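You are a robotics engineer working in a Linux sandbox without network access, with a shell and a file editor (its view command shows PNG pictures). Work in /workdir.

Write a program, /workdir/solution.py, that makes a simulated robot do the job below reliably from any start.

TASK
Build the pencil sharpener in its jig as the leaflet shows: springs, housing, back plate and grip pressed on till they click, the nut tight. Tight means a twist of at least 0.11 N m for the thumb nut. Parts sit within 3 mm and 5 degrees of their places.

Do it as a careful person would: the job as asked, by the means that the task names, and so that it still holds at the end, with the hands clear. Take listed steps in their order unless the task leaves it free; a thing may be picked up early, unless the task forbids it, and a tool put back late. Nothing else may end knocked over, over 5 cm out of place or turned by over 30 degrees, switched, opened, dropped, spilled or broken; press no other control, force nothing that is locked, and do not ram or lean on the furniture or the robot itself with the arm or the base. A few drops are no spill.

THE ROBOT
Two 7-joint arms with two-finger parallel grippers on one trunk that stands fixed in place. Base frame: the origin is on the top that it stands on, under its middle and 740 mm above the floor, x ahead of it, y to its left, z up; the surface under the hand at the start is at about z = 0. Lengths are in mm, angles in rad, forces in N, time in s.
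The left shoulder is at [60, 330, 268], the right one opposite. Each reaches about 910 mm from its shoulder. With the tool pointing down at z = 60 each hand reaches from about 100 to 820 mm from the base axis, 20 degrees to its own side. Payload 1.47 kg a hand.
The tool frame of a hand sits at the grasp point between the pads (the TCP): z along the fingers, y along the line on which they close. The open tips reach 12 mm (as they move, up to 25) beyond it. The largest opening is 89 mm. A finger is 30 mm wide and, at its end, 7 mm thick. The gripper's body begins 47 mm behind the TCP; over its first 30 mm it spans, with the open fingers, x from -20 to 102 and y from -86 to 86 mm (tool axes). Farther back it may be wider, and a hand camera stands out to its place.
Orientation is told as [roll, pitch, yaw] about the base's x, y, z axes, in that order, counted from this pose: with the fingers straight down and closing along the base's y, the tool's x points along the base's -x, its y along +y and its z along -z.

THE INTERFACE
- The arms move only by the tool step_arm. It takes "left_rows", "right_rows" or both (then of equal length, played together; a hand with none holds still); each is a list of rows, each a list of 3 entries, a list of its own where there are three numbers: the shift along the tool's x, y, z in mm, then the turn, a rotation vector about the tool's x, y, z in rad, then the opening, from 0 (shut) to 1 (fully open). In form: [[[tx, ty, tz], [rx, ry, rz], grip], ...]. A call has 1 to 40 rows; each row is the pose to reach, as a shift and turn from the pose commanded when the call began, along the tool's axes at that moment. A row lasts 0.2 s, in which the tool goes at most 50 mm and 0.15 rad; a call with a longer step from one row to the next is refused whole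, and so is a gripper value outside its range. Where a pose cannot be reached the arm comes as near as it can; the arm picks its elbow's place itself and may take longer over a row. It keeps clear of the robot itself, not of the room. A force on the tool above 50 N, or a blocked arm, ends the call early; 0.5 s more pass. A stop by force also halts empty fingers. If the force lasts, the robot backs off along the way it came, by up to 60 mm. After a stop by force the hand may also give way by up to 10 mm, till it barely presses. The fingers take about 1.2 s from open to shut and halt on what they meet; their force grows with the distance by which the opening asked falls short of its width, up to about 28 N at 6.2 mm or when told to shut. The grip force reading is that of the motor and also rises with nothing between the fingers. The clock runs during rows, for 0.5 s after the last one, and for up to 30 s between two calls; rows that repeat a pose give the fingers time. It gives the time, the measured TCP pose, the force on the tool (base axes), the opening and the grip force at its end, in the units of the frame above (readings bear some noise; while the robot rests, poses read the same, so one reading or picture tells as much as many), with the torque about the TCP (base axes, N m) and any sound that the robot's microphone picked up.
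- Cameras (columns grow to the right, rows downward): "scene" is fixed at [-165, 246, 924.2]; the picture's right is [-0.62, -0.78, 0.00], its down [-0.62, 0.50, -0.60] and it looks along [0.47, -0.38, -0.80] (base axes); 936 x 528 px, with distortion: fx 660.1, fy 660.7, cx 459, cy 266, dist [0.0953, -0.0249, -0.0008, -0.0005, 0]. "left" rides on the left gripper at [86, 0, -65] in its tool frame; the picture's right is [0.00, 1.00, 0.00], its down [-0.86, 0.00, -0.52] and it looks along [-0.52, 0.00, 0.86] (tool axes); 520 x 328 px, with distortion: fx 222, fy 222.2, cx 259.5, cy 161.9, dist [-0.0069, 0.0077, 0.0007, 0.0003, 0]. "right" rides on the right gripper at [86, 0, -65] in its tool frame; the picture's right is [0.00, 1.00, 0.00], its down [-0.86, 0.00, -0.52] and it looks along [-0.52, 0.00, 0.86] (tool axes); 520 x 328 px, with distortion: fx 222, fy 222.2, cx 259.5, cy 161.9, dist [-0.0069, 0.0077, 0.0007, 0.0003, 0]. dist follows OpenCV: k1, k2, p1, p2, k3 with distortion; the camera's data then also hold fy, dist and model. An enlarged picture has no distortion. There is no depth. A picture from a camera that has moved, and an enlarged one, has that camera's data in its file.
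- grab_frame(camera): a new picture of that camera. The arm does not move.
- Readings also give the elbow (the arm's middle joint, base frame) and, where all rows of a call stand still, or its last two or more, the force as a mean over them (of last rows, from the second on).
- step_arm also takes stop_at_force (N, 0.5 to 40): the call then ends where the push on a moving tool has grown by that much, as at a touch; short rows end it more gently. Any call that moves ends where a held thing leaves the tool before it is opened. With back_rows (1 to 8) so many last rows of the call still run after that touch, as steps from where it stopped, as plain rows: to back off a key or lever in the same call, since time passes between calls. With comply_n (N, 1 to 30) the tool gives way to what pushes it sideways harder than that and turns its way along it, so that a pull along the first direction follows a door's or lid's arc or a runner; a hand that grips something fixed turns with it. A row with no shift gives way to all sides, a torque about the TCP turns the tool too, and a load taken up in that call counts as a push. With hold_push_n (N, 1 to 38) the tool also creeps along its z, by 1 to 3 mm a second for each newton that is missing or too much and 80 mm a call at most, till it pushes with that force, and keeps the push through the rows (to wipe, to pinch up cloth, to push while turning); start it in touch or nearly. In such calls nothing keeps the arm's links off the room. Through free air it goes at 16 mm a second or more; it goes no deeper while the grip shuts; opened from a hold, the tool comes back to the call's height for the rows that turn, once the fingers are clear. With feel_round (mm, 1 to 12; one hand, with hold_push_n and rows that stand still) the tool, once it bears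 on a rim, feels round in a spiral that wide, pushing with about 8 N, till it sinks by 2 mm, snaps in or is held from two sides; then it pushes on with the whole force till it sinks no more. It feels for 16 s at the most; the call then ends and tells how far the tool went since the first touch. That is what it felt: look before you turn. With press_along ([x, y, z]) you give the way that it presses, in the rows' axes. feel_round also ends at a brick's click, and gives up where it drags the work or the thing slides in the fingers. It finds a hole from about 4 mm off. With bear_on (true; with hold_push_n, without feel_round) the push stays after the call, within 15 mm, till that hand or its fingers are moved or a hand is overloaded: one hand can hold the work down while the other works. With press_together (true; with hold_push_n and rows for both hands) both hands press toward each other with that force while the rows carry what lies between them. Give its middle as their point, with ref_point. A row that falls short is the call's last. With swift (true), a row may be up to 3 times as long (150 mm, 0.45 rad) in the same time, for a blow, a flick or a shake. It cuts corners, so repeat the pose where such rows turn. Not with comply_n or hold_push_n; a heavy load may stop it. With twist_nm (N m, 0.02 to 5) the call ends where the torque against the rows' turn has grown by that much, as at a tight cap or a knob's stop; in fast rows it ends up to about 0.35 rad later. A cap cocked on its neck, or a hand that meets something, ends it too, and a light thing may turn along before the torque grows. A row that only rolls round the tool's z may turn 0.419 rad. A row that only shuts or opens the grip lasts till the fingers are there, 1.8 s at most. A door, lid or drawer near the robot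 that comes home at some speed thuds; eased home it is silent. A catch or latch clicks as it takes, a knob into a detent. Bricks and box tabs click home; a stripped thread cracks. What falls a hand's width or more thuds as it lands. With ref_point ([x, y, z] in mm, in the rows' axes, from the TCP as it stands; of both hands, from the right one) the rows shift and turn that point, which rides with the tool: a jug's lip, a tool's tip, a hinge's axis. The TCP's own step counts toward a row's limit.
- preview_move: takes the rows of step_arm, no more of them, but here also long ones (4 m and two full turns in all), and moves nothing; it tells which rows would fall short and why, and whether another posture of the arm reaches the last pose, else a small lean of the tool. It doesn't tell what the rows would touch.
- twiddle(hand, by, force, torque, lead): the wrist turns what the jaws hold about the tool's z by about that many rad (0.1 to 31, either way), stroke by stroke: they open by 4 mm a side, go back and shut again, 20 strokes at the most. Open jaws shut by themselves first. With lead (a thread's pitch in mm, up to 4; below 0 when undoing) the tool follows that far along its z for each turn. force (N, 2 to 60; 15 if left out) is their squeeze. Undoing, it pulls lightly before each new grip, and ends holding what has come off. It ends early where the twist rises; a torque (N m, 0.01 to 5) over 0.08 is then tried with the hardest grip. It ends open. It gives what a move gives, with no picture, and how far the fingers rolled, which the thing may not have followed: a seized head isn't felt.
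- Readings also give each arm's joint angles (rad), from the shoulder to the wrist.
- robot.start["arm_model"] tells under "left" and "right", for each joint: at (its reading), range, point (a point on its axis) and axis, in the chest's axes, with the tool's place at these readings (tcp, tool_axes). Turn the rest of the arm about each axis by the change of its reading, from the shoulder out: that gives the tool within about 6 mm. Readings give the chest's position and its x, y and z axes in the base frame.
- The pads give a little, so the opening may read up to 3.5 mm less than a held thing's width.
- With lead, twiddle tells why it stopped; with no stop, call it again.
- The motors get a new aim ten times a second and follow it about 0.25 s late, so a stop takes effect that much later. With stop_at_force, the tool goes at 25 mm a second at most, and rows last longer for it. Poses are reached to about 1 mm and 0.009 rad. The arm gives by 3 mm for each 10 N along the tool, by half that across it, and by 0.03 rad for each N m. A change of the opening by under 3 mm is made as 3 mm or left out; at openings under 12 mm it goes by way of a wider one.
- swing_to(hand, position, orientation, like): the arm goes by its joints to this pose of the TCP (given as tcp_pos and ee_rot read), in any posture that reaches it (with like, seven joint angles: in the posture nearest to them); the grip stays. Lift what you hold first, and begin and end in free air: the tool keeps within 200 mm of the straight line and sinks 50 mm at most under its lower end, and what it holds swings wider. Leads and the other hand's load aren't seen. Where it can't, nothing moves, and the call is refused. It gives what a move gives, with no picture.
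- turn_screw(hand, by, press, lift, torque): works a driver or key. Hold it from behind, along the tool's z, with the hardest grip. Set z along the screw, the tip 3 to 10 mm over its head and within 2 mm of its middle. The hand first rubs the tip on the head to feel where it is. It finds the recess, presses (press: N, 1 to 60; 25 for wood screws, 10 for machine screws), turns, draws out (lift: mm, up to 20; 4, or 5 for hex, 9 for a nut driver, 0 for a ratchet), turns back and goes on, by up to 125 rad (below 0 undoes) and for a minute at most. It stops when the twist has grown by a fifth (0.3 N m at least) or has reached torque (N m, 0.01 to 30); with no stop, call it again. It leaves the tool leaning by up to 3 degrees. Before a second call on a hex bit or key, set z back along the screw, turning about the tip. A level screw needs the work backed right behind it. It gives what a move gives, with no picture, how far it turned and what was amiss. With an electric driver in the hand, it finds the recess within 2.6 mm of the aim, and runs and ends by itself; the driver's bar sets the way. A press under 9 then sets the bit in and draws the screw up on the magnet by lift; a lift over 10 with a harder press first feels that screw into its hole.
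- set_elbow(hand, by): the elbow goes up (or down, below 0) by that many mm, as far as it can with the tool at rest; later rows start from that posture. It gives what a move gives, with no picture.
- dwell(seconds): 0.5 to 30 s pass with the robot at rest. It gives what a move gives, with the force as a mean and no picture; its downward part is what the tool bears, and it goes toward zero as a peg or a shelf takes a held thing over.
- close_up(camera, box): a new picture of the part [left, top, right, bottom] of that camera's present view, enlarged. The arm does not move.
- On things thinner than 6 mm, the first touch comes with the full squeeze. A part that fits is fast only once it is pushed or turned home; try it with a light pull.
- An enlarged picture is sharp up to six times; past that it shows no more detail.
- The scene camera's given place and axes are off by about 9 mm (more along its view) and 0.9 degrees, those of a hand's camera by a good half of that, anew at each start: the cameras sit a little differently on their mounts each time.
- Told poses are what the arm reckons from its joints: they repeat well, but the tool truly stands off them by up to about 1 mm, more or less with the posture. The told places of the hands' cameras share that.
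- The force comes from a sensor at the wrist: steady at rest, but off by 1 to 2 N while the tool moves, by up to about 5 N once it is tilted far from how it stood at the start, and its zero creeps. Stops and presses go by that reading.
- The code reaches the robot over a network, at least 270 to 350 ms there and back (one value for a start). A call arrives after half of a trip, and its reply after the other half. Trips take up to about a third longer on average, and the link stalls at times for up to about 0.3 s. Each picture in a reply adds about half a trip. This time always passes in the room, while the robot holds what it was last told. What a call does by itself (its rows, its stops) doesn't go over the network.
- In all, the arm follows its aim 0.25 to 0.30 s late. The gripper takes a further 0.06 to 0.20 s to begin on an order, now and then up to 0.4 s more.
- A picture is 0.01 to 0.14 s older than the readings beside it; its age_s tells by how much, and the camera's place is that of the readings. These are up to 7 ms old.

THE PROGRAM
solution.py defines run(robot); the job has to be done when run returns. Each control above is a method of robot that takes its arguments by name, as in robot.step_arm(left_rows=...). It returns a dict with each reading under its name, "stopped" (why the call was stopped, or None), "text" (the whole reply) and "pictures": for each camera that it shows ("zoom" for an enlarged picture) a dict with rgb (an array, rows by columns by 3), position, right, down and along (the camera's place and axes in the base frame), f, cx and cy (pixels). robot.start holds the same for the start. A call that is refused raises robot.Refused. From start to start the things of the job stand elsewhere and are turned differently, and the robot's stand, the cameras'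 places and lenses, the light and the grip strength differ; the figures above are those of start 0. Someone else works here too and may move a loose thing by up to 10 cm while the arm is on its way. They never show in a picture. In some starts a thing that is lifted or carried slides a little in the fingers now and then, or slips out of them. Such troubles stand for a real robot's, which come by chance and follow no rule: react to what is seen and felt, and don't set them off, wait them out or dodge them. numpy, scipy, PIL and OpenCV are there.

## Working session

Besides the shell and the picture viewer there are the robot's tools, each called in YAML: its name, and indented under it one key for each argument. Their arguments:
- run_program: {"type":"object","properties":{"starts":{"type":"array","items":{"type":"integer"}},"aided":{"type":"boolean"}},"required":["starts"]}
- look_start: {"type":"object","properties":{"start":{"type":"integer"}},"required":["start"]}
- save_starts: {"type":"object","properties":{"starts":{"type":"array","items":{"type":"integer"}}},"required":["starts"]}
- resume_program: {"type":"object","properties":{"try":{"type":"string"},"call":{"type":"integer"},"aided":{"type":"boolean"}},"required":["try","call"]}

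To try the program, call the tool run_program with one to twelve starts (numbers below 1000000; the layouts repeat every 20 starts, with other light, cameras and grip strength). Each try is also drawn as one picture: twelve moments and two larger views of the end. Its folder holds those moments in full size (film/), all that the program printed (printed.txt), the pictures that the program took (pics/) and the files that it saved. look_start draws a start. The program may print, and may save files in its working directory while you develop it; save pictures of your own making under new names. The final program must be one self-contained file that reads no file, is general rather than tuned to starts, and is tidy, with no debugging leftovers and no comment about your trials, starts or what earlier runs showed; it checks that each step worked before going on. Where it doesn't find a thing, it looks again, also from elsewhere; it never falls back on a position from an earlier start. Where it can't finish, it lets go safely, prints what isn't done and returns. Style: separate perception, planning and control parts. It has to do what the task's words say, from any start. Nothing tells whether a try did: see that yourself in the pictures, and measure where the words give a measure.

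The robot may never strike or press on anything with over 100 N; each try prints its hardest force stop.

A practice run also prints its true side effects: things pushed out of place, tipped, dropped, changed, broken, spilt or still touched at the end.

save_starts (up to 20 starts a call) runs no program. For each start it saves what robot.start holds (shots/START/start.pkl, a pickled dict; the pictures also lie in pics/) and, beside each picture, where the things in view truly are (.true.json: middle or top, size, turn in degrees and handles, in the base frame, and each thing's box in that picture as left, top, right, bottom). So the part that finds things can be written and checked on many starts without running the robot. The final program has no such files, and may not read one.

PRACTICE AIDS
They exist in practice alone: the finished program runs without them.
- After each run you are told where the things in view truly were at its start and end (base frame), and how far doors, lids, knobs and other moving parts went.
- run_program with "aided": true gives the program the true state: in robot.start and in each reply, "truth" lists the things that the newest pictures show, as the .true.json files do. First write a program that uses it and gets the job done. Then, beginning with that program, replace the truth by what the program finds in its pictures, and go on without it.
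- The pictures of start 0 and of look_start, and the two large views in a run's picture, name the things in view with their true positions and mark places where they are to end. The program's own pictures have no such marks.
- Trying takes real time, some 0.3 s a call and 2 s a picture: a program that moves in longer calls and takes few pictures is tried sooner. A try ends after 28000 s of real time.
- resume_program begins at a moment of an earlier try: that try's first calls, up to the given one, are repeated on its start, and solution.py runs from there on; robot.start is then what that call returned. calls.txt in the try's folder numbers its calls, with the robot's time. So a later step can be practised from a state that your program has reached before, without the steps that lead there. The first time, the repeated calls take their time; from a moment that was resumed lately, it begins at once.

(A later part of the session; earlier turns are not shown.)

```bash
cd /workdir; cat src/38_world.py
```

```text
class World:
    """Where the things stand, which parts are still on their pegs, and which are in the jig."""

    AREA = np.array([(-280, -580), (220, 520)])
    ROOM_ENDS = (350, 570)
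    SEEN = 0.3

    def __init__(self, bases):
        self.stand = [(TRUNK, flat())] + [(ARM_BASE, flat(*base)) for base in bases]
        self.poses, self.last_seen, self.pegged, self.fitted = {}, {}, list(PEGS), []
        self.table, self.touched = np.zeros((0, 2)), set()

    @property
    def frame(self):
        """The jig's frame, or a place ahead of the robot as long as the jig isn't found."""
        return self.poses.get(JIG, flat(280))

    @property
    def top(self):
        """The height of what is built so far."""
        return max(self.poses[part][2, 3] + part.shape.height for part in [JIG, *self.fitted])

    def holds(self, points):
        """Whether these points of an arm keep well off the walls beyond the table."""
        return bool((apply(inverse(self.frame), points)[:, :2] < self.ROOM_ENDS).all())

    def bodies(self, *without):
        return [(thing.shape, pose) for thing, pose in self.poses.items() if thing not in without]

    def around(self, pose, *without):
        """The bodies that may hide something at this place."""
        return [(shape, at) for shape, at in self.stand + self.bodies(LEAFLET, *without) if distance(at, pose) < shape.radius + 140]

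    def members(self, thing):
        """The thing itself and what sits fast on it."""
        riders = {BLOCK: self.pegged, JIG: [part for part in self.fitted if part not in TURNING]}
        return [thing] + riders.get(thing, [])

    def shape(self, thing):
        """A thing's shape with all that sits fast on it."""
        if thing is BLOCK:
            return joined([(BLOCK.shape, flat())] + [(part.shape, PEGS[part]) for part in self.pegged])
        if thing is JIG and self.fitted:
            return joined([(part.shape, inverse(self.frame) @ self.poses[part]) for part in self.members(JIG)])
        return thing.shape

    def holder(self, part):
        return BLOCK if part in self.pegged else part

    def loose(self):
        """The things that stand on the table by themselves, the largest first."""
        things = [BLOCK] + [part for part in STEPS if part not in self.pegged + self.fitted]
        return sorted(things, key=lambda thing: -len(thing.shape.tops) * thing.shape.spacing ** 2)

    def put(self, thing, pose):
        """Notes where a thing is; what is on the block or in the jig goes with it."""
        if thing is BLOCK:
            self.poses.update({part: pose @ PEGS[part] for part in self.pegged})
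        if thing is JIG:
            self.poses.update({part: pose @ inverse(self.frame) @ self.poses[part] for part in self.fitted})
        self.poses[thing] = self.last_seen[thing] = pose
        if abs(pose[2, 3]) < 3:
            self.table = np.r_[self.table, apply(pose, thing.shape.corners[::3])[:, :2]]

    def forget(self, thing):
        for member in self.members(thing):
            self.poses.pop(member, None)

    def lift(self, part):
        """Notes that a part is in a hand."""
        self.forget(part)
        self.pegged = [other for other in self.pegged if other is not part]

    def foreseen(self, part):
        """The world as it will be when this part's turn has come."""
        later = copy(self)
        later.fitted = STEPS[:STEPS.index(part)]
        later.poses = {**self.poses, **{other: self.frame @ other.seat for other in later.fitted}}
        return later

    def cells(self):
        """Points all over the part of the table where things may stand."""
        return apply(self.frame, at_height(grid(*self.AREA, 25), 0))

    def seek(self, thing, views):
        """The best fit for a thing that stands somewhere on the table."""
        cells = self.cells()[:, :2]
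        fit = search(views, self.shape(thing), thing.turns, cells.min(0), cells.max(0), self.stand + self.bodies())
        return replace(fit, pose=thing.shape.on_table(fit.pose))

    def seek_fallen(self, part, views, place=None):
        """The best fit for a part that may also lie on its side, or on the things near a place."""
        known, ignored = self.bodies(LEAFLET), self.stand + [(LEAFLET.shape, self.poses[LEAFLET])] * (LEAFLET in self.poses)
        tops = np.vstack([apply(pose, shape.tops) for shape, pose in known])
        tops = [] if place is None else tops[np.linalg.norm(tops[:, :2] - place[:2, 3], axis=1) < 110, 2]
        return best_of([self.seek(part, views), *(search_fallen(views, part, levels, known, ignored) for levels in ([0], tops) if len(levels))])

    def review(self, views):
        """Forgets the loose things that these views don't show where they were."""
        for thing in self.loose():
            if thing in self.poses:
                shape, pose = self.shape(thing), self.poses[thing]
                others = self.around(pose, *self.members(thing))
                if share_in_view(views, shape, pose, others) > 0.8:
                    fit = examine(views, shape, pose, thing.turns, others)
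                    if fit.score < 0.8 * thing.sure or distance(fit.pose, pose) > 6:
                        self.forget(thing)

    def locate(self, thing, views, doubt):
        """Measures a thing's place from near by, given how far off it may be; tells whether it is there."""
        shape, pose = self.shape(thing), self.poses[thing]
        spread = (doubt, doubt, 0.1, 1e-4, 1e-4, 1e-4 if thing.turns == ROUND and tilt_of(pose) < 0.1 else 0.03 * doubt)
        widths = (2.5, 1.5, 0.8, 0.4, 0.2, 0.2)[0 if doubt > 2 else 1:]
        fit = refine(views, shape, pose, spread, self.around(pose, *self.members(thing)), widths, flat(*pose[:3, 3]))
        if fit.score > self.SEEN:
            self.put(thing, fit.pose)
        return fit.score > self.SEEN

    def locate_jig(self, views, extra):
        others = extra + [(part.shape, self.poses[part]) for part in self.fitted if part in TURNING]
        fit = refine(views, self.shape(JIG), self.frame, (0.7, 0.7, 0.3, 1e-4, 1e-4, 0.003), others, (0.8, 0.4, 0.2, 0.2))
        if fit.score > self.SEEN:
            self.put(JIG, upright(fit.pose))

    def locate_fitted(self, part, views, extra):
        """Measures how a part sits in the jig.  The spindle leans in its bush and turns by itself."""
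        pose = self.poses[part]
        others = extra + self.around(pose, part)
        if part is SPINDLE:
            fit, *turned = (refine(views, part.shape, pose @ flat(yaw=turn), (0.4, 0.4, 0.05, 0.015, 0.015, 0.1), others,
                                   (1.2, 0.8, 0.4, 0.2, 0.15), pivot=pose @ flat(z=10)) for turn in (0, -0.25, 0.25))
            fit = best_of(turned) if best_of(turned).score > fit.score + 0.02 else fit
        else:
            spread = (0.5, 0.5, 0.05, 1e-4, 1e-4, 1e-4 if part.turns == ROUND else 0.03)
            fit = refine(views, part.shape, pose, spread, others, (0.8, 0.4, 0.2, 0.2))
        if fit.score > 0.9 * part.sure:
            self.poses[part] = fit.pose
        if part is SPINDLE and ROLLER in self.fitted:
            self.poses[ROLLER] = self.target(ROLLER, SPINDLE, 28)

    def seated(self, part, views):
        """Whether the views show a part in its seat."""
        pose = self.poses[part]
        spread = (1, 1, 0.3, 0.015, 0.03 if part is CRANK else 0.015, 1e-4 if part.turns == ROUND else 0.05)
        fit = refine(views, part.shape, pose, spread, self.around(pose, part))
        if fit.score < self.SEEN or distance(fit.pose, pose) > 2.2:
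            return False
        if part not in (CRANK, NUT):
            self.locate_fitted(part, views, [])
        return True

    def locate_crank(self, views):
        """Finds which way the crank points; gives the angle from its place, or None."""
        seat = self.frame @ CRANK.seat
        others = self.around(seat, CRANK, GRIP)
        shape = joined([(CRANK.shape, flat())] + [(GRIP.shape, inverse(CRANK.seat) @ GRIP.seat)] * (GRIP in self.fitted))
        guesses = likeliest(views, shape, [seat @ flat(yaw=yaw) for yaw in np.arange(0, 2 * np.pi, 0.1)], others, 4)
        fit = best_of(refine(views, shape, guess, (0.5, 0.5, 0.3, 0.005, 0.03, 0.1), others) for guess in guesses)
        if fit.score < self.SEEN:
            return None
        self.poses[CRANK] = flat(*fit.pose[:2, 3], seat[2, 3], yaw_of(fit.pose))
        self.poses.update({part: self.poses[CRANK] @ inverse(CRANK.seat) @ part.seat for part in (NUT, GRIP) if part in self.fitted})
        return wrap(yaw_of(fit.pose) - yaw_of(seat))

    def locate_held(self, part, grasp, held, views):
        """A part's pose in the hand's frame, and whether it has slid from how it was held.  It slides in the plane of the pads."""
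        hand = views[0].hand
        pose, pivot = hand @ held, hand @ flat(-grasp.aside, 0, 6 - finger_reach(grasp.width))
        others, twist = self.around(pose, part), 1e-4 if part.turns == ROUND else 0.1
        firm = refine(views, part.shape, pose, (1, 1, 0.2, 0.003, 0.01, twist if part is SPINDLE else twist / 5), others, pivot=pivot)

        def slides(shifts, drops, tips):
            return [shifted(pivot @ flat(x) @ leaning(tip) @ inverse(pivot) @ pose, dz=-drop) for x, drop, tip in product(shifts, drops, tips)]

        guesses = slides([0], (0, 5), (0, -0.2, 0.2))
        if firm.score < 0.5:
            guesses += likeliest(views, part.shape, slides((-6, 0, 6), range(0, 36, 5), np.linspace(-0.9, 0.9, 13)), others, 6)
        loose = best_of(refine(views, part.shape, guess, (3, 1, 3, 0.003, 0.12, twist), others, (2, 1.2, 0.8, 0.4, 0.2, 0.2), pivot)
                        for guess in guesses)
        slid = loose.score > firm.score + 0.08
        fit = loose if slid else firm
        return replace(fit, pose=inverse(hand) @ fit.pose), slid

    def target(self, part, base, height):
        """Where a part has to go, judged by the part that it meets on its way down from that height."""
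        seat = self.frame @ part.seat
        met, last = (self.poses[other] @ inverse(other.seat) @ part.seat for other in (base, part.halts[-1][1]))
        turns_with_it = part.turns != ROUND and part.halts[-1][1].turns != ROUND
        return flat(*apply(met, (0, 0, height / 2))[:2], seat[2, 3], yaw_of(last if turns_with_it else seat))
```

```bash
cd /workdir; head -c 29000 src/60_job.py
```

```text
# =============================================================================
# The job
# =============================================================================

class Job:
    """The right arm builds.  The left one fetches what the right can't take, and stops the crank while the nut is tightened."""

    TRIES = 7
    CLEAR_HEIGHT = 95.0
    THREAD_PITCH, NUT_TORQUE = 0.8, 0.16
    PROBES = [(0, 0)] + [(r * np.cos(a), r * np.sin(a)) for r, first in ((0.7, 0), (0.8, 0.8), (1.5, 0.4))
                         for a in first + np.array([0, 2, 1, 3]) * np.pi / 2]

    def __init__(self, robot):
        self.builder, self.helper = Arm(robot, "right"), Arm(robot, "left")
        self.world = World([self.builder.base, self.helper.base])
        self.planner = Planner(self.world, self.builder, self.helper)
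        self.arm, self.load = self.helper, None
        self.todo = [("find the jig", self.find_jig), ("find the parts", self.find_parts)]
        for part in STEPS:
            self.todo.append((f"fit the {part.name}", partial(self.add, part)))
            if part is NUT:
                self.todo += [("run the nut down", self.run_nut_down), ("tighten the nut", self.tighten_nut)]
            if part in (NUT, GRIP):
                self.todo.append(("turn the crank to its place", self.set_crank))
        self.todo.append(("take the hands away", self.withdraw))

    def run(self):
        while self.todo:
            self.persist(*self.todo[0])
            self.todo.pop(0)

    def persist(self, name, step):
        last = None
        for _ in range(self.TRIES):
            try:
                if last:
                    self.back_off()
                if isinstance(last, Unreachable):
                    with suppress(Unreachable):
                        self.travel_to_any(self.arm, self.planner.open_places(self.arm))
                return step()
            except Setback as setback:
                print(f"Setback in '{name}': {setback}.")
                last = setback
        raise Stuck(f"can't {name}")

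    # ----- Getting about -----

    def use(self, arm):
        """Hands the work area over to an arm."""
        if arm is not self.arm:
            self.travel(self.arm, self.planner.parking[self.arm], 0)
            self.arm = arm

    def travel(self, arm, goal, opening=None, beyond=()):
        """Takes a hand to a pose, feeling its way wherever it is low; it has to be able to go on to the poses beyond."""
        opening = arm.opening if opening is None else opening
        boxes, ready = (hand_boxes(width) + ([self.load.box] if self.load else []) for width in (arm.opening, opening))
        way = self.planner.route(arm, goal, boxes, ready, self.load)
        if way is None:
            raise Unreachable(f"the {arm.side} arm has no clear way")
        stride = Arm.CARRYING_SHIFT if self.load else Arm.ROW_SHIFT
        arm.go(way.rise, stride=stride)
        if way.slow:
            arm.swing(way.stops[1])
            arm.go(way.stops[2:-1], stride=stride)
        for stop in way.stops[-1 if way.slow else 1:]:
            arm.swing(stop)
        if not self.load and abs(opening - arm.opening) > 2:
            arm.open_to(opening)
        if distance(arm.aim, goal) > 1 or beyond:
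            if not arm.can_follow([*way.descent, goal, *beyond]):
                raise Unreachable(f"the {arm.side} arm can't reach the place")
            path = steps_along([*way.descent, goal], 20, 0.1)
            free = [pose for pose in path if pose[2, 3] + min(box[4] for box in ready) > self.CLEAR_HEIGHT]
            if free:
                arm.go(free[1::2] + free[-1:], stride=stride)
            if len(free) < len(path):
                arm.go(path[len(free):], stop_at_force=7)

    def travel_to_any(self, arm, goals, opening=None):
        """Goes to the first of these poses that the arm can get to, and returns it."""
        for goal in islice((goal for goal in goals if self.planner.reaches(arm, goal)), 25):
            self.planner.refused.append((arm, goal))
            with suppress(Unreachable):
                self.travel(arm, goal, opening)
                return self.planner.refused.pop()[1]
        raise Unreachable(f"the {arm.side} arm can't get to any of the places")

    def back_off(self):
        """After a setback, lifts the hand clear of the work and notes whether it has lost its part."""
        arm, load = self.arm, self.load
        if load and arm.load_width is None:
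            self.world.last_seen[load.pick.part], self.load = load.pose, None
        if JIG in self.world.poses and distance_across(arm.aim, self.world.frame) < 110:
            lowest = self.load.box[4] if self.load else -finger_reach(arm.opening)
            arm.go([shifted(arm.aim, dz=max(0.0, self.world.top + 15 - arm.aim[2, 3] - lowest))], stop_at_force=12)

    def withdraw(self):
        self.travel(self.arm, turned(self.arm.base, self.world.frame @ flat(z=Arm.LOOKOUT_HEIGHT), 0))

    # ----- Finding things -----

    def lookouts(self, near, reach, stations):
        """Looks over the table, first within reach of a place; yields the pictures from each station."""
        cells = self.world.cells()
        wanted = np.exp(-np.linalg.norm(cells[:, :2] - near[:2, 3], axis=1) / reach)
        self.use(self.builder)
        for _ in range(stations):
            self.travel_to_any(self.builder, self.planner.viewpoints(cells, wanted), 0)
            views = self.builder.panorama()
            yield views
            for view in views:
                wanted[view.sample(view.free_of(self.world.stand), cells) > 0.5] *= 0.05

    def survey(self, things, near, stations=9):
        """Looks over the table, first near a place, till the things are found."""
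        world, views = self.world, []
        for fresh in self.lookouts(near, 400 if len(things) > 1 else 150, stations):
            views = views[-12:] * self.builder.calibrated + fresh
            world.review(fresh)
            for thing in world.loose() if JIG in world.poses else [JIG]:
                if thing not in world.poses and (fit := world.seek(thing, views)).score > thing.sure:
                    world.put(thing, fit.pose)
            if all(thing in world.poses for thing in things):
                return

    def look_round(self, place):
        """Pictures of a place from three sides."""
        views = []
        for goals in self.planner.views_round(self.arm, place):
            with suppress(Unreachable):
                self.travel_to_any(self.arm, goals, 0)
                views += [self.arm.picture([130, top, 390, top + 164]) for top in (0, 76)]
        return views

    def recover(self, part):
        """Looks for a part that may have fallen: closely where it was lost, then farther off."""
        world, place = self.world, self.world.last_seen[part]
        best = world.seek_fallen(part, self.look_round(place), place)
        lookouts = self.lookouts(place, 150, 7)
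        while best.score < max(part.sure, 0.6) and (views := next(lookouts, None)):
            best = best_of([best, world.seek_fallen(part, views)])
        if best.score > 0.8 * part.sure:
            world.put(part, best.pose)

    def find(self, thing):
        if thing in self.world.touched:
            self.recover(thing)
        else:
            self.survey([thing], self.world.last_seen.get(thing, self.world.frame))
        if thing not in self.world.poses:
            raise Stuck(f"the {thing.name} is nowhere to be seen")

    def find_jig(self):
        world, arm = self.world, self.builder
        world.forget(JIG)
        self.find(JIG)
        self.planner.choose_parking(arm)
        self.travel(arm, world.frame @ flat(-20, 0, Arm.LOOKOUT_HEIGHT), 0)
        view = arm.whole_picture()
        leaflet = find_leaflet(view, world.frame)
        if leaflet.score > LEAFLET.sure:
            world.put(LEAFLET, leaflet.pose)
        self.calibrate(arm)
        if LEAFLET in world.poses:
            view.pose = view.hand @ arm.mount
            world.put(LEAFLET, find_leaflet(view, world.frame).pose)

    def calibrate(self, arm):
        """Measures how an arm's camera sits, from pictures of the jig."""
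        world, views = self.world, []
        for goal in self.planner.calibration_views(arm):
            with suppress(Unreachable):
                self.travel_to_any(arm, [goal], FULL_OPENING)
                views.append(self.picture_of(JIG, 12))
        if len(views) < 3:
            raise Setback("the jig can't be seen from enough sides")
        fit, mount = calibrate(views, world.shape(JIG), world.frame, world.around(world.frame, *world.members(JIG)), arm.mount)
        if fit.score < 0.47:
            raise Setback("the pictures of the jig don't agree")
        arm.mount, arm.calibrated = mount, True
        if arm is self.builder:
            world.put(JIG, upright(fit.pose))

    def find_parts(self):
        self.survey(self.world.loose(), self.world.frame, 6)

    def picture_of(self, thing, margin=4.0):
        return self.arm.picture_of(apply(self.world.poses[thing], self.world.shape(thing).corners), margin)

    # ----- Taking and setting down -----

    def add(self, part):
        """Brings a part into its seat.  One that isn't held as it has to be is set down in a good place and taken again."""
        for _ in range(12):
            if part in self.world.fitted:
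                return self.inspect(part)
            if not self.load:
                self.take(next(filter(self.planner.hemmed_in, STEPS[STEPS.index(part) + 1:]), part))
            elif self.load.pick.part is part and self.load.ready:
                self.fit()
            else:
                self.set_down()
        raise Setback(f"the {part.name} can't be brought to hand")

    def take(self, part):
        world, holder = self.world, self.world.holder(part)
        if holder not in world.poses:
            self.find(holder)
        try:
            pick = self.approach(part)
            for thing in dict.fromkeys([holder, part]):
                if not world.locate(thing, [self.picture_of(thing, 12)], 3 if thing is holder else 1):
                    raise Setback(f"the {thing.name} isn't where it was")
            self.grasp(pick)
        except Setback:
            world.forget(world.holder(part))
            raise

    def approach(self, part):
        """Brings a hand above a part, ready to take it; returns how."""
        world = self.world
        for _ in range(12):
            pick, pose = self.planner.pick(part), world.poses[part]
            if pick is None:
                break
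            self.use(pick.arm)
            if not pick.arm.calibrated:
                self.calibrate(pick.arm)
            top = max(thing.shape.heights(world.poses[thing]).max() for thing in world.members(world.holder(part)))
            try:
                self.travel(pick.arm, pick.hover(pose, top), pick.grasp.opening, [pick.hand(pose)])
                return pick
            except Unreachable:
                self.planner.refused.append((pick.arm, pick.hand(pose)))
        self.planner.refused.clear()
        raise Unreachable(f"there is no way to take the {part.name}")

    def grasp(self, pick):
        """From above a part: goes down round it, makes sure that it is still there, shuts the fingers and lifts it."""
        world, arm, part = self.world, pick.arm, pick.part
        hand = pick.hand(world.poses[part])
        world.touched.add(part)
        if arm.follow([drawn_back(hand, arm.aim[2, 3] - hand[2, 3]), hand], stop_at_force=6) and distance(arm.pose, hand) > 1.5:
            self.planner.bumps.append(hand)
            raise Setback(f"the fingers met something beside the {part.name}")
        if not world.locate(part, [self.picture_of(part)], 1) or distance(pick.hand(world.poses[part]), hand) > 3.5:
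            raise Setback(f"the {part.name} isn't between the fingers")
        arm.open_to(0)
        views = [self.picture_of(part)]
        held = inverse(views[0].hand) @ world.poses[part] @ flat(yaw=pick.turn)
        fit, slid = world.locate_held(part, pick.grasp, held, views)
        if fit.score < World.SEEN or not -5 < arm.opening - pick.grasp.width < 2.5:
            arm.open_to(pick.grasp.opening)
            raise Setback(f"the fingers didn't get hold of the {part.name}")
        world.lift(part)
        self.load, arm.load_width = Load(pick, fit.pose if slid else held, fit.pose), arm.opening
        arm.go([drawn_back(arm.aim, 35 + 25 * max(0.0, pick.grasp.lean))], stop_at_force=12)
        self.measure_load()

    def measure_load(self, views=None):
        load, part = self.load, self.load.pick.part
        corners = apply(load.pose, part.shape.corners)
        fit, slid = self.world.locate_held(part, load.pick.grasp, load.taken, views or [self.arm.picture_of(corners, 15)])
        if slid or fit.score < World.SEEN:
            fit, slid = self.world.locate_held(part, load.pick.grasp, load.taken, [self.arm.picture_of(corners, 50)])
        if fit.score < World.SEEN:
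            load.doubt = 30.0
            raise Setback(f"the {part.name} isn't seen in the fingers")
        load.taken, load.held, load.doubt = fit.pose if slid else load.taken, fit.pose, 0.0

    def release(self, pose, gap, rise):
        """Lets the part go where it stands, and draws the fingers up."""
        pick, self.load = self.load.pick, None
        self.world.put(pick.part, pose)
        pick.arm.open_to(pick.grasp.width + gap)
        pick.arm.go([shifted(pick.arm.aim, dz=rise)], stride=15)

    def set_down(self):
        arm, load = self.arm, self.load
        with suppress(Setback):
            self.measure_load()
        above = self.travel_to_any(arm, (shifted(hand, dz=20 + load.doubt) for hand in self.planner.spots(load)))
        arm.follow([shifted(above, dz=-23 - load.doubt)], stop_at_force=4)
        if above[2, 3] - arm.pose[2, 3] < 15:
            arm.go([shifted(above, dz=20)])
            raise Setback(f"something is in the way of the {load.pick.part.name}")
        self.release(load.pick.part.shape.on_table(load.pose), 10, 35)

    # ----- Fitting -----

    def fit(self):
        world, arm, load = self.world, self.builder, self.load
        part = load.pick.part
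        height, base = part.halts[0]
        target = world.target(part, base, height)
        self.travel(arm, load.hand_for(shifted(target, dz=max(height + 10, world.top + 18 - target[2, 3]))))
        self.measure_load()
        for number, (height, base) in enumerate(part.halts):
            if number:
                self.feel_down(target, height, height + 1.5)
            target = self.line_up(height, base)
        self.feel_down(target, part.rest if part.slides_home else part.rest - 2.5, part.rest + 1.4)
        if part.clicks and not arm.press():
            load.tries += 1
            raise Setback(f"the {part.name} didn't click")
        rest = flat(z=part.rest) if part is NUT else leaning(CRANK_SAG * (part is CRANK))
        world.fitted.append(part)
        self.release(flat(*load.pose[:2, 3], target[2, 3], yaw_of(load.pose)) @ rest, 5, 45)

    def line_up(self, height, base):
        """Halts the part above its seat, measures it and what it has to meet, and brings the two in line; returns the seat."""
        world, arm, load = self.world, self.builder, self.load
        part = load.pick.part
        halt = load.hand_for(shifted(world.target(part, base, height), dz=height)) @ flat(part.peek)
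        arm.follow([shifted(halt, dz=arm.aim[2, 3] - halt[2, 3]), halt], stop_at_force=5)
        if distance(arm.pose, halt) > 3:
            raise Setback(f"the {part.name} met something above its seat")
        both = np.r_[apply(load.pose, part.shape.corners), apply(world.frame @ part.seat, part.shape.corners)]
        views = [self.picture_of(JIG), arm.picture_of(both, 2)]
        self.measure_load(views)
        if not load.ready:
            raise Setback(f"the {part.name} has slid in the fingers")
        extra = [(part.shape, views[0].hand @ load.held)]
        world.locate_jig(views, extra)
        if base is not JIG:
            world.locate_fitted(base, views, extra)
        target = world.target(part, base, height)
        arm.arrive(load.hand_for(shifted(target, dz=height)), 0.025 if height > 20 or part.turns == ROUND else 0.0)
        return target

    def feel_down(self, target, goal, enough):
        """Lowers the part towards a height above its seat; where it catches before it is low enough, it is tried a little aside."""
        arm, load = self.builder, self.load
        part = load.pick.part
        probes = [shifted(target, dx, dy) for dx, dy in self.PROBES]
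        if part is CRANK:
            probes[1:1] = [target @ flat(yaw=turn) for turn in (0.14, -0.14)]
        for number, probe in enumerate(probes):
            hand = load.hand_for(probe)
            if number:
                arm.go([shifted(arm.aim, dz=2.5)])
                arm.arrive(shifted(hand, dz=arm.pose[2, 3] - hand[2, 3]), 0.0)
            gently = part.touch < 2 and arm.aim[2, 3] - hand[2, 3] < goal + 12
            arm.follow([shifted(hand, dz=goal)], 0.4 if gently else Arm.ROW_SHIFT, stop_at_force=part.touch if gently else max(part.touch, 3))
            if arm.pose[2, 3] - hand[2, 3] < enough:
                return
        load.tries += 1
        raise Setback(f"the {part.name} catches on something")

    def inspect(self, part):
        """Looks, from several sides if need be, whether a part that was let go sits in its seat."""
        world, arm = self.world, self.builder
        for turn in (None, -1.2, 1.2):
            if turn is not None:
                self.travel(arm, turned(arm.base, flat(*world.poses[part][:2, 3], world.top + 45), turn))
            views = [self.picture_of(part, 10)]
            if part in (ROLLER, RING, HOUSING, BACK, COLLAR):
                views.append(arm.picture_of(apply(world.poses[SPINDLE], [(0, 0, 50), (0, 0, 84)]), 12))
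                world.locate_fitted(SPINDLE, views, [])
            if world.seated(part, views):
                return
        world.fitted.remove(part)
        world.forget(part)
        raise Setback(f"the {part.name} isn't in its seat")

    # ----- The nut and the crank -----

    def hand_over_nut(self, turn):
        """Brings the builder's open fingers beside the nut."""
        arm, goal = self.builder, self.planner.over_nut(turn)
        if distance(arm.aim, goal) > 8:
            self.travel(arm, shifted(goal, dz=40), 34)
            arm.go([goal], stop_at_force=6)
        else:
            arm.open_to(34)
            arm.swing(goal)

    def crank_angle(self):
        """How far the crank stands from its place, as seen from beside the nut."""
        for turn in (2.6, 0.8, -1.2):
            self.hand_over_nut(turn)
            view = self.builder.picture_of(apply(self.world.frame @ CRANK.seat, at_height(circle(0, 0, 55), 12)))
            angle = self.world.locate_crank([view])
            if angle is not None:
                return angle
        raise Setback("the crank isn't seen")

    def stroke(self, sweep):
        """Turns the nut clockwise.  The hand bears down on it meanwhile, which brakes the spindle."""
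        self.hand_over_nut(2.6)
        return self.builder.roll(-sweep, hold_push_n=6, twist_nm=0.06)

    def run_nut_down(self):
        """Turns the nut till the crank turns with it."""
        for _ in range(7):
            self.stroke(5.2)
        angle = self.crank_angle()
        for _ in range(8):
            sweep = float(np.clip(angle % (2 * np.pi), 1.5, 5.2))
            stopped, expected = self.stroke(sweep), angle - sweep
            angle = self.crank_angle()
            if stopped or abs(wrap(angle - expected)) < 0.4:
                return
        raise Setback("the nut doesn't come down on the crank")

    def set_crank(self, tolerance=0.02):
        """Turns the crank to its place by the nut."""
        for _ in range(5):
            angle = self.crank_angle()
            if abs(angle) < tolerance:
                return
            self.hand_over_nut(angle / 2)
            self.builder.roll(-angle)
        raise Setback("the crank doesn't stay in its place")

    def tighten_nut(self):
        """Twists the nut while the helper's fingers stand in the crank's way."""
        helper = self.helper
        self.set_crank(0.5)
        plan = self.planner.crank_stop()
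        if plan is None:
            raise Stuck("the left hand can't get to the crank")
        (high, ready, stop), turn, angle = plan
        self.hand_over_nut(turn)
        helper.swing(high)
        try:
            helper.go([ready, stop @ flat(z=30)])
            helper.go([stop], stop_at_force=6)
            for _ in range(12):
                self.hand_over_nut(turn)
                if "torque asked for" in (self.builder.twiddle(angle, self.THREAD_PITCH, self.NUT_TORQUE) or ""):
                    break
            else:
                raise Setback("the nut doesn't get tight")
        finally:
            helper.go([ready, high], stride=20)
            helper.swing(self.planner.parking[helper])
        self.crank_angle()
        if not self.world.seated(NUT, [self.picture_of(NUT, 10)]):
            raise Setback("the nut doesn't sit on the crank")

    # ----- Giving up -----

    def let_go(self):
        """Sets down what is held, and takes the hand away."""
        with suppress(Setback):
            self.back_off()
        with suppress(Setback):
            if self.load:
                self.set_down()
        with suppress(Setback):
            self.withdraw()


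def run(robot):
    job = Job(robot)
    try:
        job.run()
        print("The sharpener is built.")
    except Stuck as reason:
        job.let_go()
        print(f"Stopped: {reason}. Not done: {'; '.join(name for name, _ in job.todo)}.")
```

```bash
cd /workdir; cat src/40_plan.py
```

```text
# =============================================================================
# Planning
# =============================================================================

def polar(base, hand):
    """A hand pose about an arm's base: radius, azimuth, height, turn (0 with the camera outermost) and lean."""
    dx, dy = hand[:2, 3] - base
    azimuth, heading = np.arctan2(dy, dx), yaw_of(hand)
    return np.array([np.hypot(dx, dy), azimuth, hand[2, 3], wrap(heading - azimuth - np.pi), lean_of(flat(yaw=-heading) @ hand)])


def from_polar(base, radius, azimuth, z, turn=0.0, lean=0.0):
    return flat(*base, 0, azimuth) @ flat(radius, 0, z, np.pi + turn) @ leaning(lean)


def turned(base, pose, turn):
    """An upright hand at that pose's place, with this turn."""
    return from_polar(base, *polar(base, pose)[:3], turn)


def drawn_back(hand, height):
    return hand @ flat(z=height / hand[2, 2])


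def over_table(hand, opening):
    """The hand's pose, raised if any of the hand would be under the table's top."""
    lowest = apply(hand, [(x, 0, box[4]) for box in hand_boxes(opening) for x in box[:2]])[:, 2].min()
    return shifted(hand, dz=max(0.0, TABLE_HEIGHT - lowest))


def finger_tips(hand, opening):
    across = [side * (opening / 2 + thickness) for side in (-1, 1) for thickness in (0, 7)]
    return apply(hand, list(product((-PAD_HALF_WIDTH, PAD_HALF_WIDTH), across, [-finger_reach(opening)])))


class Kinematics:
    """An arm's joints.  The arm is always kept with its elbow straight above the line from its base to its wrist."""

    FREE = [0, 1, 3, 4, 5, 6]
    SHOULDER, ELBOW, WRIST = 1, 3, 5

    def __init__(self, model, chest):
        self.rest, self.limits = np.array(model["at"]), np.array(model["range"])
        self.points, self.axes = np.add(model["point"], chest), unit(np.array(model["axis"]))
        self.hand = rigid(Rotation.from_matrix(np.transpose(model["tool_axes"]) * TOOL_AXES).as_matrix(), np.add(model["tcp"], chest))
        self.base = self.points[0, :2]

    def chain(self, angles):
        """The hand's pose, and each joint's place and axis."""
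        pose, points, axes = np.eye(4), [], []
        for point, axis, turn in zip(self.points, self.axes, Rotation.from_rotvec(self.axes * np.c_[angles - self.rest]).as_matrix()):
            points.append(apply(pose, point))
            axes.append(pose[:3, :3] @ axis)
            pose = pose @ rigid(turn, point - turn @ point)
        return pose @ self.hand, np.array(points), np.array(axes)

    def skeleton(self, angles):
        """Points along the arm from the shoulder to the hand."""
        hand, points, _ = self.chain(angles)
        knots = [*points[[self.SHOULDER, self.ELBOW, self.WRIST]], *apply(hand, [(0, 0, 220), (-60, 0, 80), (0, 0, 30)])]
        return np.vstack([np.linspace(a, b, 8) for a, b in zip(knots, knots[1:])])

    def solve(self, goal, overbend=0.0):
        """The joint angles for a hand pose, or None; the elbow may be taken to bend that much beyond its limit."""
        _, azimuth, _, turn, _ = polar(self.base, goal)
        angles = np.array([azimuth * np.sign(self.axes[0, 2]), 0.0, 0.0, 2.0, 0.0, 1.15, 0.0])
        angles[6] = turn * np.sign(self.chain(angles)[2][6, 2])
        for _ in range(40):
            pose, points, axes = self.chain(angles)
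            miss = np.r_[goal[:3, 3] - pose[:3, 3], 300 * to_vector(goal @ inverse(pose))[3:]]
            if np.abs(miss).max() < 0.2:
                angles[[4, 6]] = wrap(angles[[4, 6]])
                highest = self.limits[:, 1] + overbend * np.eye(7)[self.ELBOW]
                return angles if ((angles > self.limits[:, 0] + 0.02) & (angles < highest - 0.02)).all() else None
            jacobian = np.c_[np.cross(axes, pose[:3, 3] - points), 300 * axes][self.FREE].T
            step = jacobian.T @ np.linalg.solve(jacobian @ jacobian.T + 100 * np.eye(6), miss)
            angles[self.FREE] += step / max(1.0, 3 * np.abs(step).max())
        return None


class Obstacles:
    """Points that a hand has to keep away from, given in clouds with a margin each."""

    def __init__(self, clouds):
        self.points = np.vstack([points for points, _ in clouds])
        self.margins = np.concatenate([np.full(len(points), margin) for points, margin in clouds])

    def room(self, boxes, hands, enough=10.0):
        """The least distance beyond the margins from a hand at any of these poses; its boxes are taller than any thing.

        A hand that leans far is tried higher up as well, as it might pass under the points.
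        """
        boxes = np.array(boxes)
        low, high = boxes[:, [0, 2, 4]], boxes[:, [1, 3, 4]] + (0, 0, 150)
        least = enough
        for hand in (shifted(hand, dz=dz) for hand in hands for dz in range(0, 1 if tilt_of(hand) < 0.7 else 61, 15)):
            local = apply(inverse(hand), self.points)
            near = np.maximum(low.min(0) - local, local - high.max(0)).max(1) < self.margins + least
            if near.any():
                outside = np.maximum(low - local[near, None], local[near, None] - high).clip(0)
                gaps = np.linalg.norm(outside, axis=2).min(1)
                least = min(least, float((gaps - self.margins[near] - (gaps == 0)).min()))
            if least < 0:
                break
        return least

    def spare(self, skeleton, radius=55.0):
        """Whether an arm's links between the elbow and the hand keep clear of all but its own shoulder."""
        tall = (self.points[:, 2] > 200) & (np.linalg.norm(self.points[:, :2] - skeleton[0, :2], axis=1) > 100)
        links = skeleton[8:24]
        return bool((np.linalg.norm(links[:, None] - self.points[tall], axis=2) - self.margins[tall] > radius).all())


class Way:
    """From where a hand is to a goal: straight moves up to a height, stops round the arm's base, straight moves down.

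    To get past the trunk, the hand may go round in a lane: tucked in or stretched out, at a given radius from the base.
    """

    def __init__(self, arm, goal, height, lane):
        self.base, self.height, self.lane, self.slow = arm.base, height, lane, False
        self.rise, self.descent = self.ramp(arm.aim), self.ramp(goal)[::-1]
        first, last = polar(self.base, self.rise[-1]), polar(self.base, self.descent[0])
        self.places = np.linspace(first, last, 2 + int(abs(last[1] - first[1]) / 1.2))
        if lane:
            self.places = np.array([first, *((lane, *place[1:]) for place in self.places), last])
        self.stops = [from_polar(self.base, *place) for place in self.places]

    def ramp(self, hand):
        """From a pose up to where the arm can swing; near its base the hand first backs out the way it points."""
        radius, azimuth, z, turn, lean = polar(self.base, hand)
        height = max(z, self.height)
        lifted = drawn_back(hand, min(height - z, 40)) if radius < 260 else shifted(hand, dz=min(height - z, 120))
        radius, turn = np.clip(polar(self.base, lifted)[0], 260, 700 - 0.4 * height), np.clip(turn, -2.95, 2.95)
        return [lifted, from_polar(self.base, radius, azimuth, height, turn, lean if 0 < lean < 0.65 else 0.0)]

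    def slowed(self, bulge, turn):
        """The same way by close stops for straight moves, bulging to one side; the hand swings to this turn for them, and back."""
        places = np.vstack([self.places[0], *(np.linspace(a, b, 6)[1:] for a, b in zip(self.places, self.places[1:]))])
        side = unit((self.stops[-1] - self.stops[0])[[1, 0], 3] * (1, -1))
        stops = [turned(self.base, shifted(from_polar(self.base, *place), *bulge * np.sin(angle) * side), turn) @ leaning(place[4])
                 for place, angle in zip(places, np.linspace(0, np.pi, len(places)))]
        way = copy(self)
        way.stops, way.slow = [self.stops[0], *stops, self.stops[-1]], True
        return way

    def risk(self, things, load):
        """Grows with the height, with the length, and most with the stretch on which the part hangs over other things."""
        points = np.array([(stop @ load.held)[:2, 3] for stop in steps_along(self.stops[1:-1], 10, 9)])
        over = things.query(points)[0] < min(load.pick.part.shape.radius, 40) + 12
        return self.height + np.linalg.norm(np.diff(points, axis=0), axis=1) @ (over[1:] + 0.15)


@dataclass
class Pick:
    """A way to take a part; turn is that between the part as it lies and its look-alike that the grasp refers to."""
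    arm: "Arm"
    part: Part
    grasp: Grasp
    turn: float
    to_fit: bool
    cost: float

    def hand(self, pose):
        return pose @ flat(yaw=self.turn) @ self.grasp.hand

    def hover(self, pose, top):
        """The hand drawn back from its grasp, with the tips well over that height."""
        hand = self.hand(pose)
        return drawn_back(hand, top + 25 - finger_tips(hand, self.grasp.width)[:, 2].min())


@dataclass
class Load:
    """A part in a hand: how it was taken, its pose in the hand's frame then and now, and how often it was tried in its seat.

    doubt is how much lower it may hang if the camera has lost track of it.
    """
    pick: Pick
    taken: np.ndarray
    held: np.ndarray
    tries: int = 0
    doubt: float = 0.0

    @property
    def ready(self):
        """Whether the part is held as it has to be to be fitted.  The spindle can't be set down and taken again."""
        slide = self.held @ self.pick.grasp.hand
        spot = inverse(self.pick.grasp.hand) @ flat(self.pick.grasp.x, self.pick.grasp.y, self.pick.grasp.tip)
        askew = self.doubt or tilt_of(slide) > 0.1 or distance(slide @ spot, spot) > 3.5
        return self.pick.part is SPINDLE or (self.pick.to_fit and self.tries < 2 and not askew)

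    @property
    def pose(self):
        return self.pick.arm.pose @ self.held

    @property
    def box(self):
        corners = apply(self.held, self.pick.part.shape.corners)
        (x0, y0, z0), (x1, y1, _) = corners.min(0), corners.max(0)
        return x0, x1, y0, y1, z0 - self.doubt

    def hand_for(self, pose):
        """The hand's pose that brings the part there; the hand stays upright unless the part has tipped in it."""
        return pose @ inverse(self.held if tilt_of(self.held) > 0.03 else upright(self.held))


def rescues(part, pose):
    """Grasps for a round part that has fallen over; the more upright and gently it can be set down, the less they cost."""
    (x, y, z), width, length = apply(pose, (0, 0, part.waist)), part.grasps[0].width, part.shape.height
    frame = inverse(pose) @ flat(x, y, max(TABLE_HEIGHT, z - width / 2), np.arctan2(pose[1, 2], pose[0, 2]))
    ways = [Grasp(0, 0, 0.6, width, yaw, aside, lean, gape, frame)
            for yaw in np.arange(0, 2 * np.pi, np.pi if tilt_of(pose) < 2.6 else np.pi / 6) for gape in (12, 5)
            for lean, aside in ((-1.1, -16), (0.47, 13), (0.65, 13), (0, 0), (0, 13), (0, -13))]
    if abs(pose[2, 2]) < 0.2:
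        ways += [Grasp(length / 2 - part.waist, 0, 0.6, length, yaw, aside, 0, 8, frame)
                 for yaw in (-np.pi / 2, np.pi / 2) for aside in (0, 14, -14)]
    costs = []
    for grasp in ways:
        stance = part.stance(inverse(grasp.hand))
        drop = distance(over_table(stance @ grasp.hand, grasp.width), stance @ grasp.hand)
        costs.append(2 * tilt_of(stance) + drop / 10 - grasp.gape / 10)
    return list(zip(ways, np.subtract(costs, min(costs))))


class Planner:
    """Chooses grasps, ways, places to look from and places to set a part down."""

    # Lean, aside and gape of a grasp.  Wide open, the fingers reach farther round the robot's base.
    SLANTS = ([(lean, aside, 12) for lean, aside in ((0, 0), (0.15, 8), (0.3, 12), (0.45, 13), (0.6, 14), (0.3, 7), (0.36, 4), (0.4, 1))]
              + [(0.5, aside, gape) for aside in (12, 10.5, 9, 8, 7, 6, 4.5, 3, 1, -1) for gape in (45, 90)])
    MOST_TURN = 2.85

    def __init__(self, world, builder, helper):
        self.world, self.builder, self.helper = world, builder, helper
        self.refused, self.bumps, self.parking, self.parked = [], [], {}, {}
        for arm in (builder, helper):
            self.choose_parking(arm)

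    def choose_parking(self, arm):
        """Finds a pose high up and inside the work area for an arm to wait in."""
        for azimuth in (0, 0.4, -0.4, 0.8, -0.8):
            self.parking[arm] = from_polar(arm.base, 260, azimuth, 600)
            self.parked[arm] = arm.joints.skeleton(arm.joints.solve(self.parking[arm]))
            if self.world.holds(self.parked[arm]):
                return

    def obstacles(self, arm, margin=0.0, without=()):
        """The things on the table, the robot's stand, and the other arm where it is parked."""
        clouds = [(apply(pose, shape.tops), margin) for shape, pose in self.world.bodies(*without)]
        clouds += [(apply(pose, shape.tops), 0.0) for shape, pose in self.world.stand]
        return Obstacles(clouds + [(self.parked[self.helper if arm is self.builder else self.builder], 60.0)])

    def has_room(self, arm, angles, obstacles):
        """Whether the elbow and the hand stay inside the work area, and the links clear of the obstacles."""
        skeleton = arm.joints.skeleton(angles)
        return self.world.holds(skeleton) and obstacles.spare(skeleton)

    def can_stand(self, arm, hand, overbend=0.0):
        angles = arm.joints.solve(hand, overbend)
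        return angles is not None and self.has_room(arm, angles, self.obstacles(arm, without=self.world.poses))

    def reaches(self, arm, hand, opening=30.0):
        """Near its base an arm gets a little farther in than its usual posture allows; the finger tips are kept off the bases."""
        if any(np.linalg.norm(finger_tips(hand, opening) - (*each.base, 58), axis=1).min() < 82 for each in self.parked):
            return False
        if any(arm is who and distance(hand, pose) < 12 and np.trace(hand @ inverse(pose)) > 3.985 for who, pose in self.refused):
            return False
        return abs(polar(arm.base, hand)[3]) < self.MOST_TURN and self.can_stand(arm, hand, 0.135)

    def can_shut(self, hand, width):
        """Whether the finger tips, which come forward as they shut, stay outside the squares round the arms' feet."""
        return all(np.abs(finger_tips(hand, width)[:, :2] - each.base).max(1).min() > 51 for each in self.parked)

    def route(self, arm, goal, boxes, ready, load):
        """A clear way to a pose, or None.  An empty hand takes the lowest one; a part is carried low and over bare table.

        The hand fills the boxes up to the last stop, and the ready ones from there on.
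        """
        obstacles, lowest = self.obstacles(arm, 12.0), min(box[4] for box in boxes + ready)
        levels = (60, 100, 150, 220, 290)[0 if load else 1:] if LEAFLET in self.world.poses else (290,)
        ways = [Way(arm, goal, level - lowest, lane) for lane in (0, 185, 235, 400) for level in levels]
        if load:
            things = cKDTree(obstacles.points[:, :2])
            slow = [way.slowed(bulge, turn) for way in ways for turn in way.places[[-1, 0], 3]
                    for bulge in ([0] if way.lane else (0, 40, -40, 80, -80, 120, -120))]
            ways = sorted(slow, key=lambda way: (way.lane > 0, way.risk(things, load))) + ways
        cramped = []
        for way in ways:
            descent = way.descent[:1] + steps_along(way.descent, 30, 0.3)
            if obstacles.room(ready, descent) > 0 and self.can_swing(arm, way.stops, boxes, obstacles):
                if obstacles.room(boxes, steps_along(way.rise, 30, 0.3)) > 0:
                    return way
                cramped.append(way)
        return max(cramped, key=lambda way: way.height, default=None)

    def can_swing(self, arm, stops, boxes, obstacles):
        """Whether the arm keeps clear as it goes by its joints from one of these poses to the next."""
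        if obstacles.room(boxes, stops) <= 0:
            return False
        postures = [arm.joints.solve(stop) for stop in stops]
        if any(angles is None for angles in postures):
            return False
        passed = [angles for a, b in zip(postures, postures[1:]) for angles in np.linspace(a, b, 3 + int(np.abs(b - a).max() / 0.12))[1:]]
        return (obstacles.room(boxes, (arm.joints.chain(angles)[0] for angles in passed)) > 0
                and all(self.has_room(arm, angles, obstacles) for angles in passed[::-2]))

    def options(self, part, pose, to_fit):
        """All ways to take a part: by the builder as it has to be held to be fitted, or else by either arm in any way."""
        turns = np.arange(part.turns) * 2 * np.pi / part.turns
        if part.turns == ROUND:
            turns += polar(self.builder.base, pose)[1] - yaw_of(pose)
        if tilt_of(pose) > 0.6 and part.turns == ROUND:
            turns, holds = [0.0], [(arm, grasp, cost + 3 * (arm is self.helper))
                                   for arm in (self.builder, self.helper) for grasp, cost in rescues(part, pose) if not to_fit]
        elif to_fit:
            seat = self.world.frame @ part.seat
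            usable = [grasp for grasp in part.grasps if self.reaches(self.builder, seat @ grasp.hand)]
            holds = [(self.builder, grasp, 0.8 * rank) for rank, grasp in enumerate(usable[:1] if part.turns > 1 else usable)]
        else:
            own = [*part.handles, *part.grasps] if part.turns == 1 else part.handles or part.grasps[:1]
            holds = [(arm, replace(grasp, lean=lean, aside=aside, gape=gape), 0.7 * (grasp.width < 10) + 3 * (arm is self.helper)
                      + 3 * lean + max(0.0, (PAD_HALF_WIDTH - aside) * np.tan(lean) - 1.5) / 2 + (gape - 12) / 150)
                     for arm in (self.builder, self.helper) for grasp in own for lean, aside, gape in self.SLANTS]
        picks = [Pick(arm, part, grasp, turn, to_fit, cost) for arm, grasp, cost in holds for turn in turns]
        for pick in picks:
            hand = pick.hand(pose)
            pick.cost += 0.25 * abs(polar(pick.arm.base, hand)[3])
            pick.cost += sum(1.5 for bump in self.bumps if distance(bump, hand) < 25 and abs(bump[:3, 1] @ hand[:3, 1]) > 0.98)
        return sorted(picks, key=lambda pick: pick.cost)

    def best_pick(self, part, pose, to_fit):
        """The cheapest way to take a part at that pose, a tight one costing more; None if there is none."""
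        obstacles = {arm: self.obstacles(arm, without=[part]) for arm in (self.builder, self.helper)}
        itself = Obstacles([(apply(pose, points), 0.0) for points in (part.shape.tops, part.shape.corners)])
        best = None
        for pick in self.options(part, pose, to_fit):
            if best and pick.cost > best.cost:
                break
            boxes, hands = hand_boxes(pick.grasp.opening), [pick.hand(pose), pick.hover(pose, part.shape.heights(pose).max())]
            room = obstacles[pick.arm].room(boxes, hands)
            pick.cost += 0.3 * max(0.0, 8 - room)
            if (room > 2 and (not best or pick.cost < best.cost) and itself.room(boxes, hands[:1]) > 1
                    and distance(over_table(hands[0], pick.grasp.width), hands[0]) < 0.5
                    and self.can_shut(hands[0], pick.grasp.width) and self.reaches(pick.arm, hands[0], pick.grasp.opening)):
                best = pick
        return best

    def pick(self, part):
        pose = self.world.poses[part]
        return self.best_pick(part, pose, True) or (None if part is SPINDLE else self.best_pick(part, pose, False))

    def ahead(self, part):
        """The planner for the time when this part's turn has come."""
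        later = copy(self)
        later.world = self.world.foreseen(part)
        return later

    def hemmed_in(self, part):
        """Whether a part that stands by the builder's base is much easier to take now than with more built next to it."""
        if self.world.holder(part) is BLOCK or distance_across(self.world.poses.get(part, self.world.frame), flat(*self.builder.base)) > 150:
            return False
        now, later = self.pick(part), self.ahead(part).pick(part)
        return now is not None and (later is None or later.cost > now.cost + 1)

    def spots(self, load):
        """Hand poses at which to set the held part down so that the builder can take it well; near and roomy ones first."""
        arm, part, table = load.pick.arm, load.pick.part, self.world.table
        obstacles = self.obstacles(arm)
        taken = cKDTree(obstacles.points[obstacles.points[:, 2] < 130, :2])
        cells = grid(table.min(0), table.max(0), 20)
        radii = np.linalg.norm(cells - self.builder.base, axis=1)
        apart = np.min([np.linalg.norm(cells - pose[:2, 3], axis=1) for _, pose in self.world.stand], axis=0)
        room = taken.query(cells)[0]
        usable = (Delaunay(table).find_simplex(cells) >= 0) & (radii > 235) & (radii < 640) & (apart > 170) & (room > 25)
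        costs = np.linalg.norm(cells - arm.aim[:2, 3], axis=1) - 6 * room.clip(0, 25 + part.shape.radius)
        stance, later = flat(yaw=yaw_of(arm.aim)) @ part.stance(load.held), self.ahead(part)
        middle = apply(stance, part.shape.corners).mean(0)[:2]
        for dearest, count in ((0.65, 60), (3.0, 300)):
            for cell, eighth in product(cells[usable][np.argsort(costs[usable])[:count]], (0, 1, -1, 2, -2, 3, -3, 4)):
                pose = flat(*cell, 0, eighth * np.pi / 4) @ flat(*-middle) @ stance
                hand = over_table(load.hand_for(pose), load.pick.grasp.width)
                if (taken.query(apply(pose, part.shape.tops)[:, :2])[0].min() > 15
                        and obstacles.room(hand_boxes(load.pick.grasp.width + 12), [hand]) > 6 and self.reaches(arm, hand)):
                    again = later.best_pick(part, pose, tilt_of(pose) < 0.6)
                    if again and again.cost < dearest:
                        yield hand

    def viewpoints(self, cells, wanted):
        """Poses from which the builder's camera sees most of the wanted cells of the table, best first."""
        arm, options = self.builder, []
        focal, centre, _ = arm.lens
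        bodies = self.world.stand + self.world.bodies(LEAFLET, *STEPS)
        for radius, azimuth in ((r, a) for r in (290, 400, 520) for a in np.arange(-2.4, 2.5, 0.4)):
            for turn in (-2.4, -1.2, 0.0, 1.2, 2.4):
                hand = from_polar(arm.base, radius, azimuth, Arm.LOOKOUT_HEIGHT, turn)
                if (apply(inverse(self.world.frame), hand[:3, 3]) < (*World.AREA[1] + 50, np.inf)).all():
                    camera = hand @ arm.mount
                    local = apply(inverse(camera), cells)
                    pixels = centre + focal * local[:, :2] / np.maximum(local[:, 2:], 1.0)
                    seen = ((pixels > (15, 15)) & (pixels < (505, 225))).all(1) & (np.linalg.norm(local, axis=1) < 640)
                    seen[seen] = ~hidden(cells[seen], camera[:3, 3], bodies)
                    options.append((hand, seen))
        return [hand for hand, seen in sorted(options, key=lambda option: -wanted[option[1]].sum())]

    def open_places(self, arm):
        """Poses with much room round them, for a hand that finds no way on from where it is."""
        azimuth, turn = polar(arm.base, self.parking[arm])[1], np.clip(polar(arm.base, arm.aim)[3], -2.8, 2.8)
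        return [from_polar(arm.base, radius, azimuth, z, turn) for z in (220, 330) for radius in (300, 400)]

    def views_round(self, arm, place):
        """For each of three sides, the poses from which an arm's camera can look at a place, near ones first."""
        radius, azimuth = polar(arm.base, place)[:2]
        return [[from_polar(arm.base, max(radius, 240), azimuth + aside, z, turn) for z in (190, 250) for aside in (0, -0.25, 0.25)]
                for turn in (0.0, -1.9, 1.9)]

    def calibration_views(self, arm):
        """Poses round the jig that show it from all sides."""
        above = self.world.frame @ flat(-21, 0, max(160, self.world.top + 50), np.pi)
        return [above @ flat(0, side) for side in (-130, 130)] + [turned(arm.base, above, turn) for turn in (-2.3, -0.75, 0.8, 2.35)]

    def over_nut(self, turn):
        """The builder's pose with the fingers beside the thumb nut, clear of the crank."""
        return turned(self.builder.base, self.world.frame @ flat(z=NUT.seat[2, 3] + 5.5 + finger_reach(24)), turn)

    def crank_stop(self):
        """The helper's way to where its shut fingers lie in the crank's path, and the turn and angle of a stroke clear of it."""
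        frame, helper = self.world.frame, self.helper
        for azimuth in (1.48, 1.1, 1.85, 0.7):
            stop = frame @ flat(yaw=azimuth) @ flat(39, 0, 100) @ leaning(-1.2) @ flat(z=finger_reach(0), yaw=-np.pi / 2)
            way = [shifted(stop @ flat(z=90), dz=120), stop @ flat(z=90), stop]
            obstacles = self.obstacles(helper, 5.0, [JIG, *self.world.fitted])
            if (all(self.can_stand(helper, pose) for pose in way)
                    and self.can_swing(helper, [helper.aim, way[0]], hand_boxes(0), obstacles)):
                towards = wrap(yaw_of(frame) + azimuth - polar(self.builder.base, frame)[1])
                first, last = max((towards - 1.1, -2.8), (2.8, towards + 1.1), key=lambda span: span[0] - span[1])
                return way, first, min(2.2, first - last)
        return None
```

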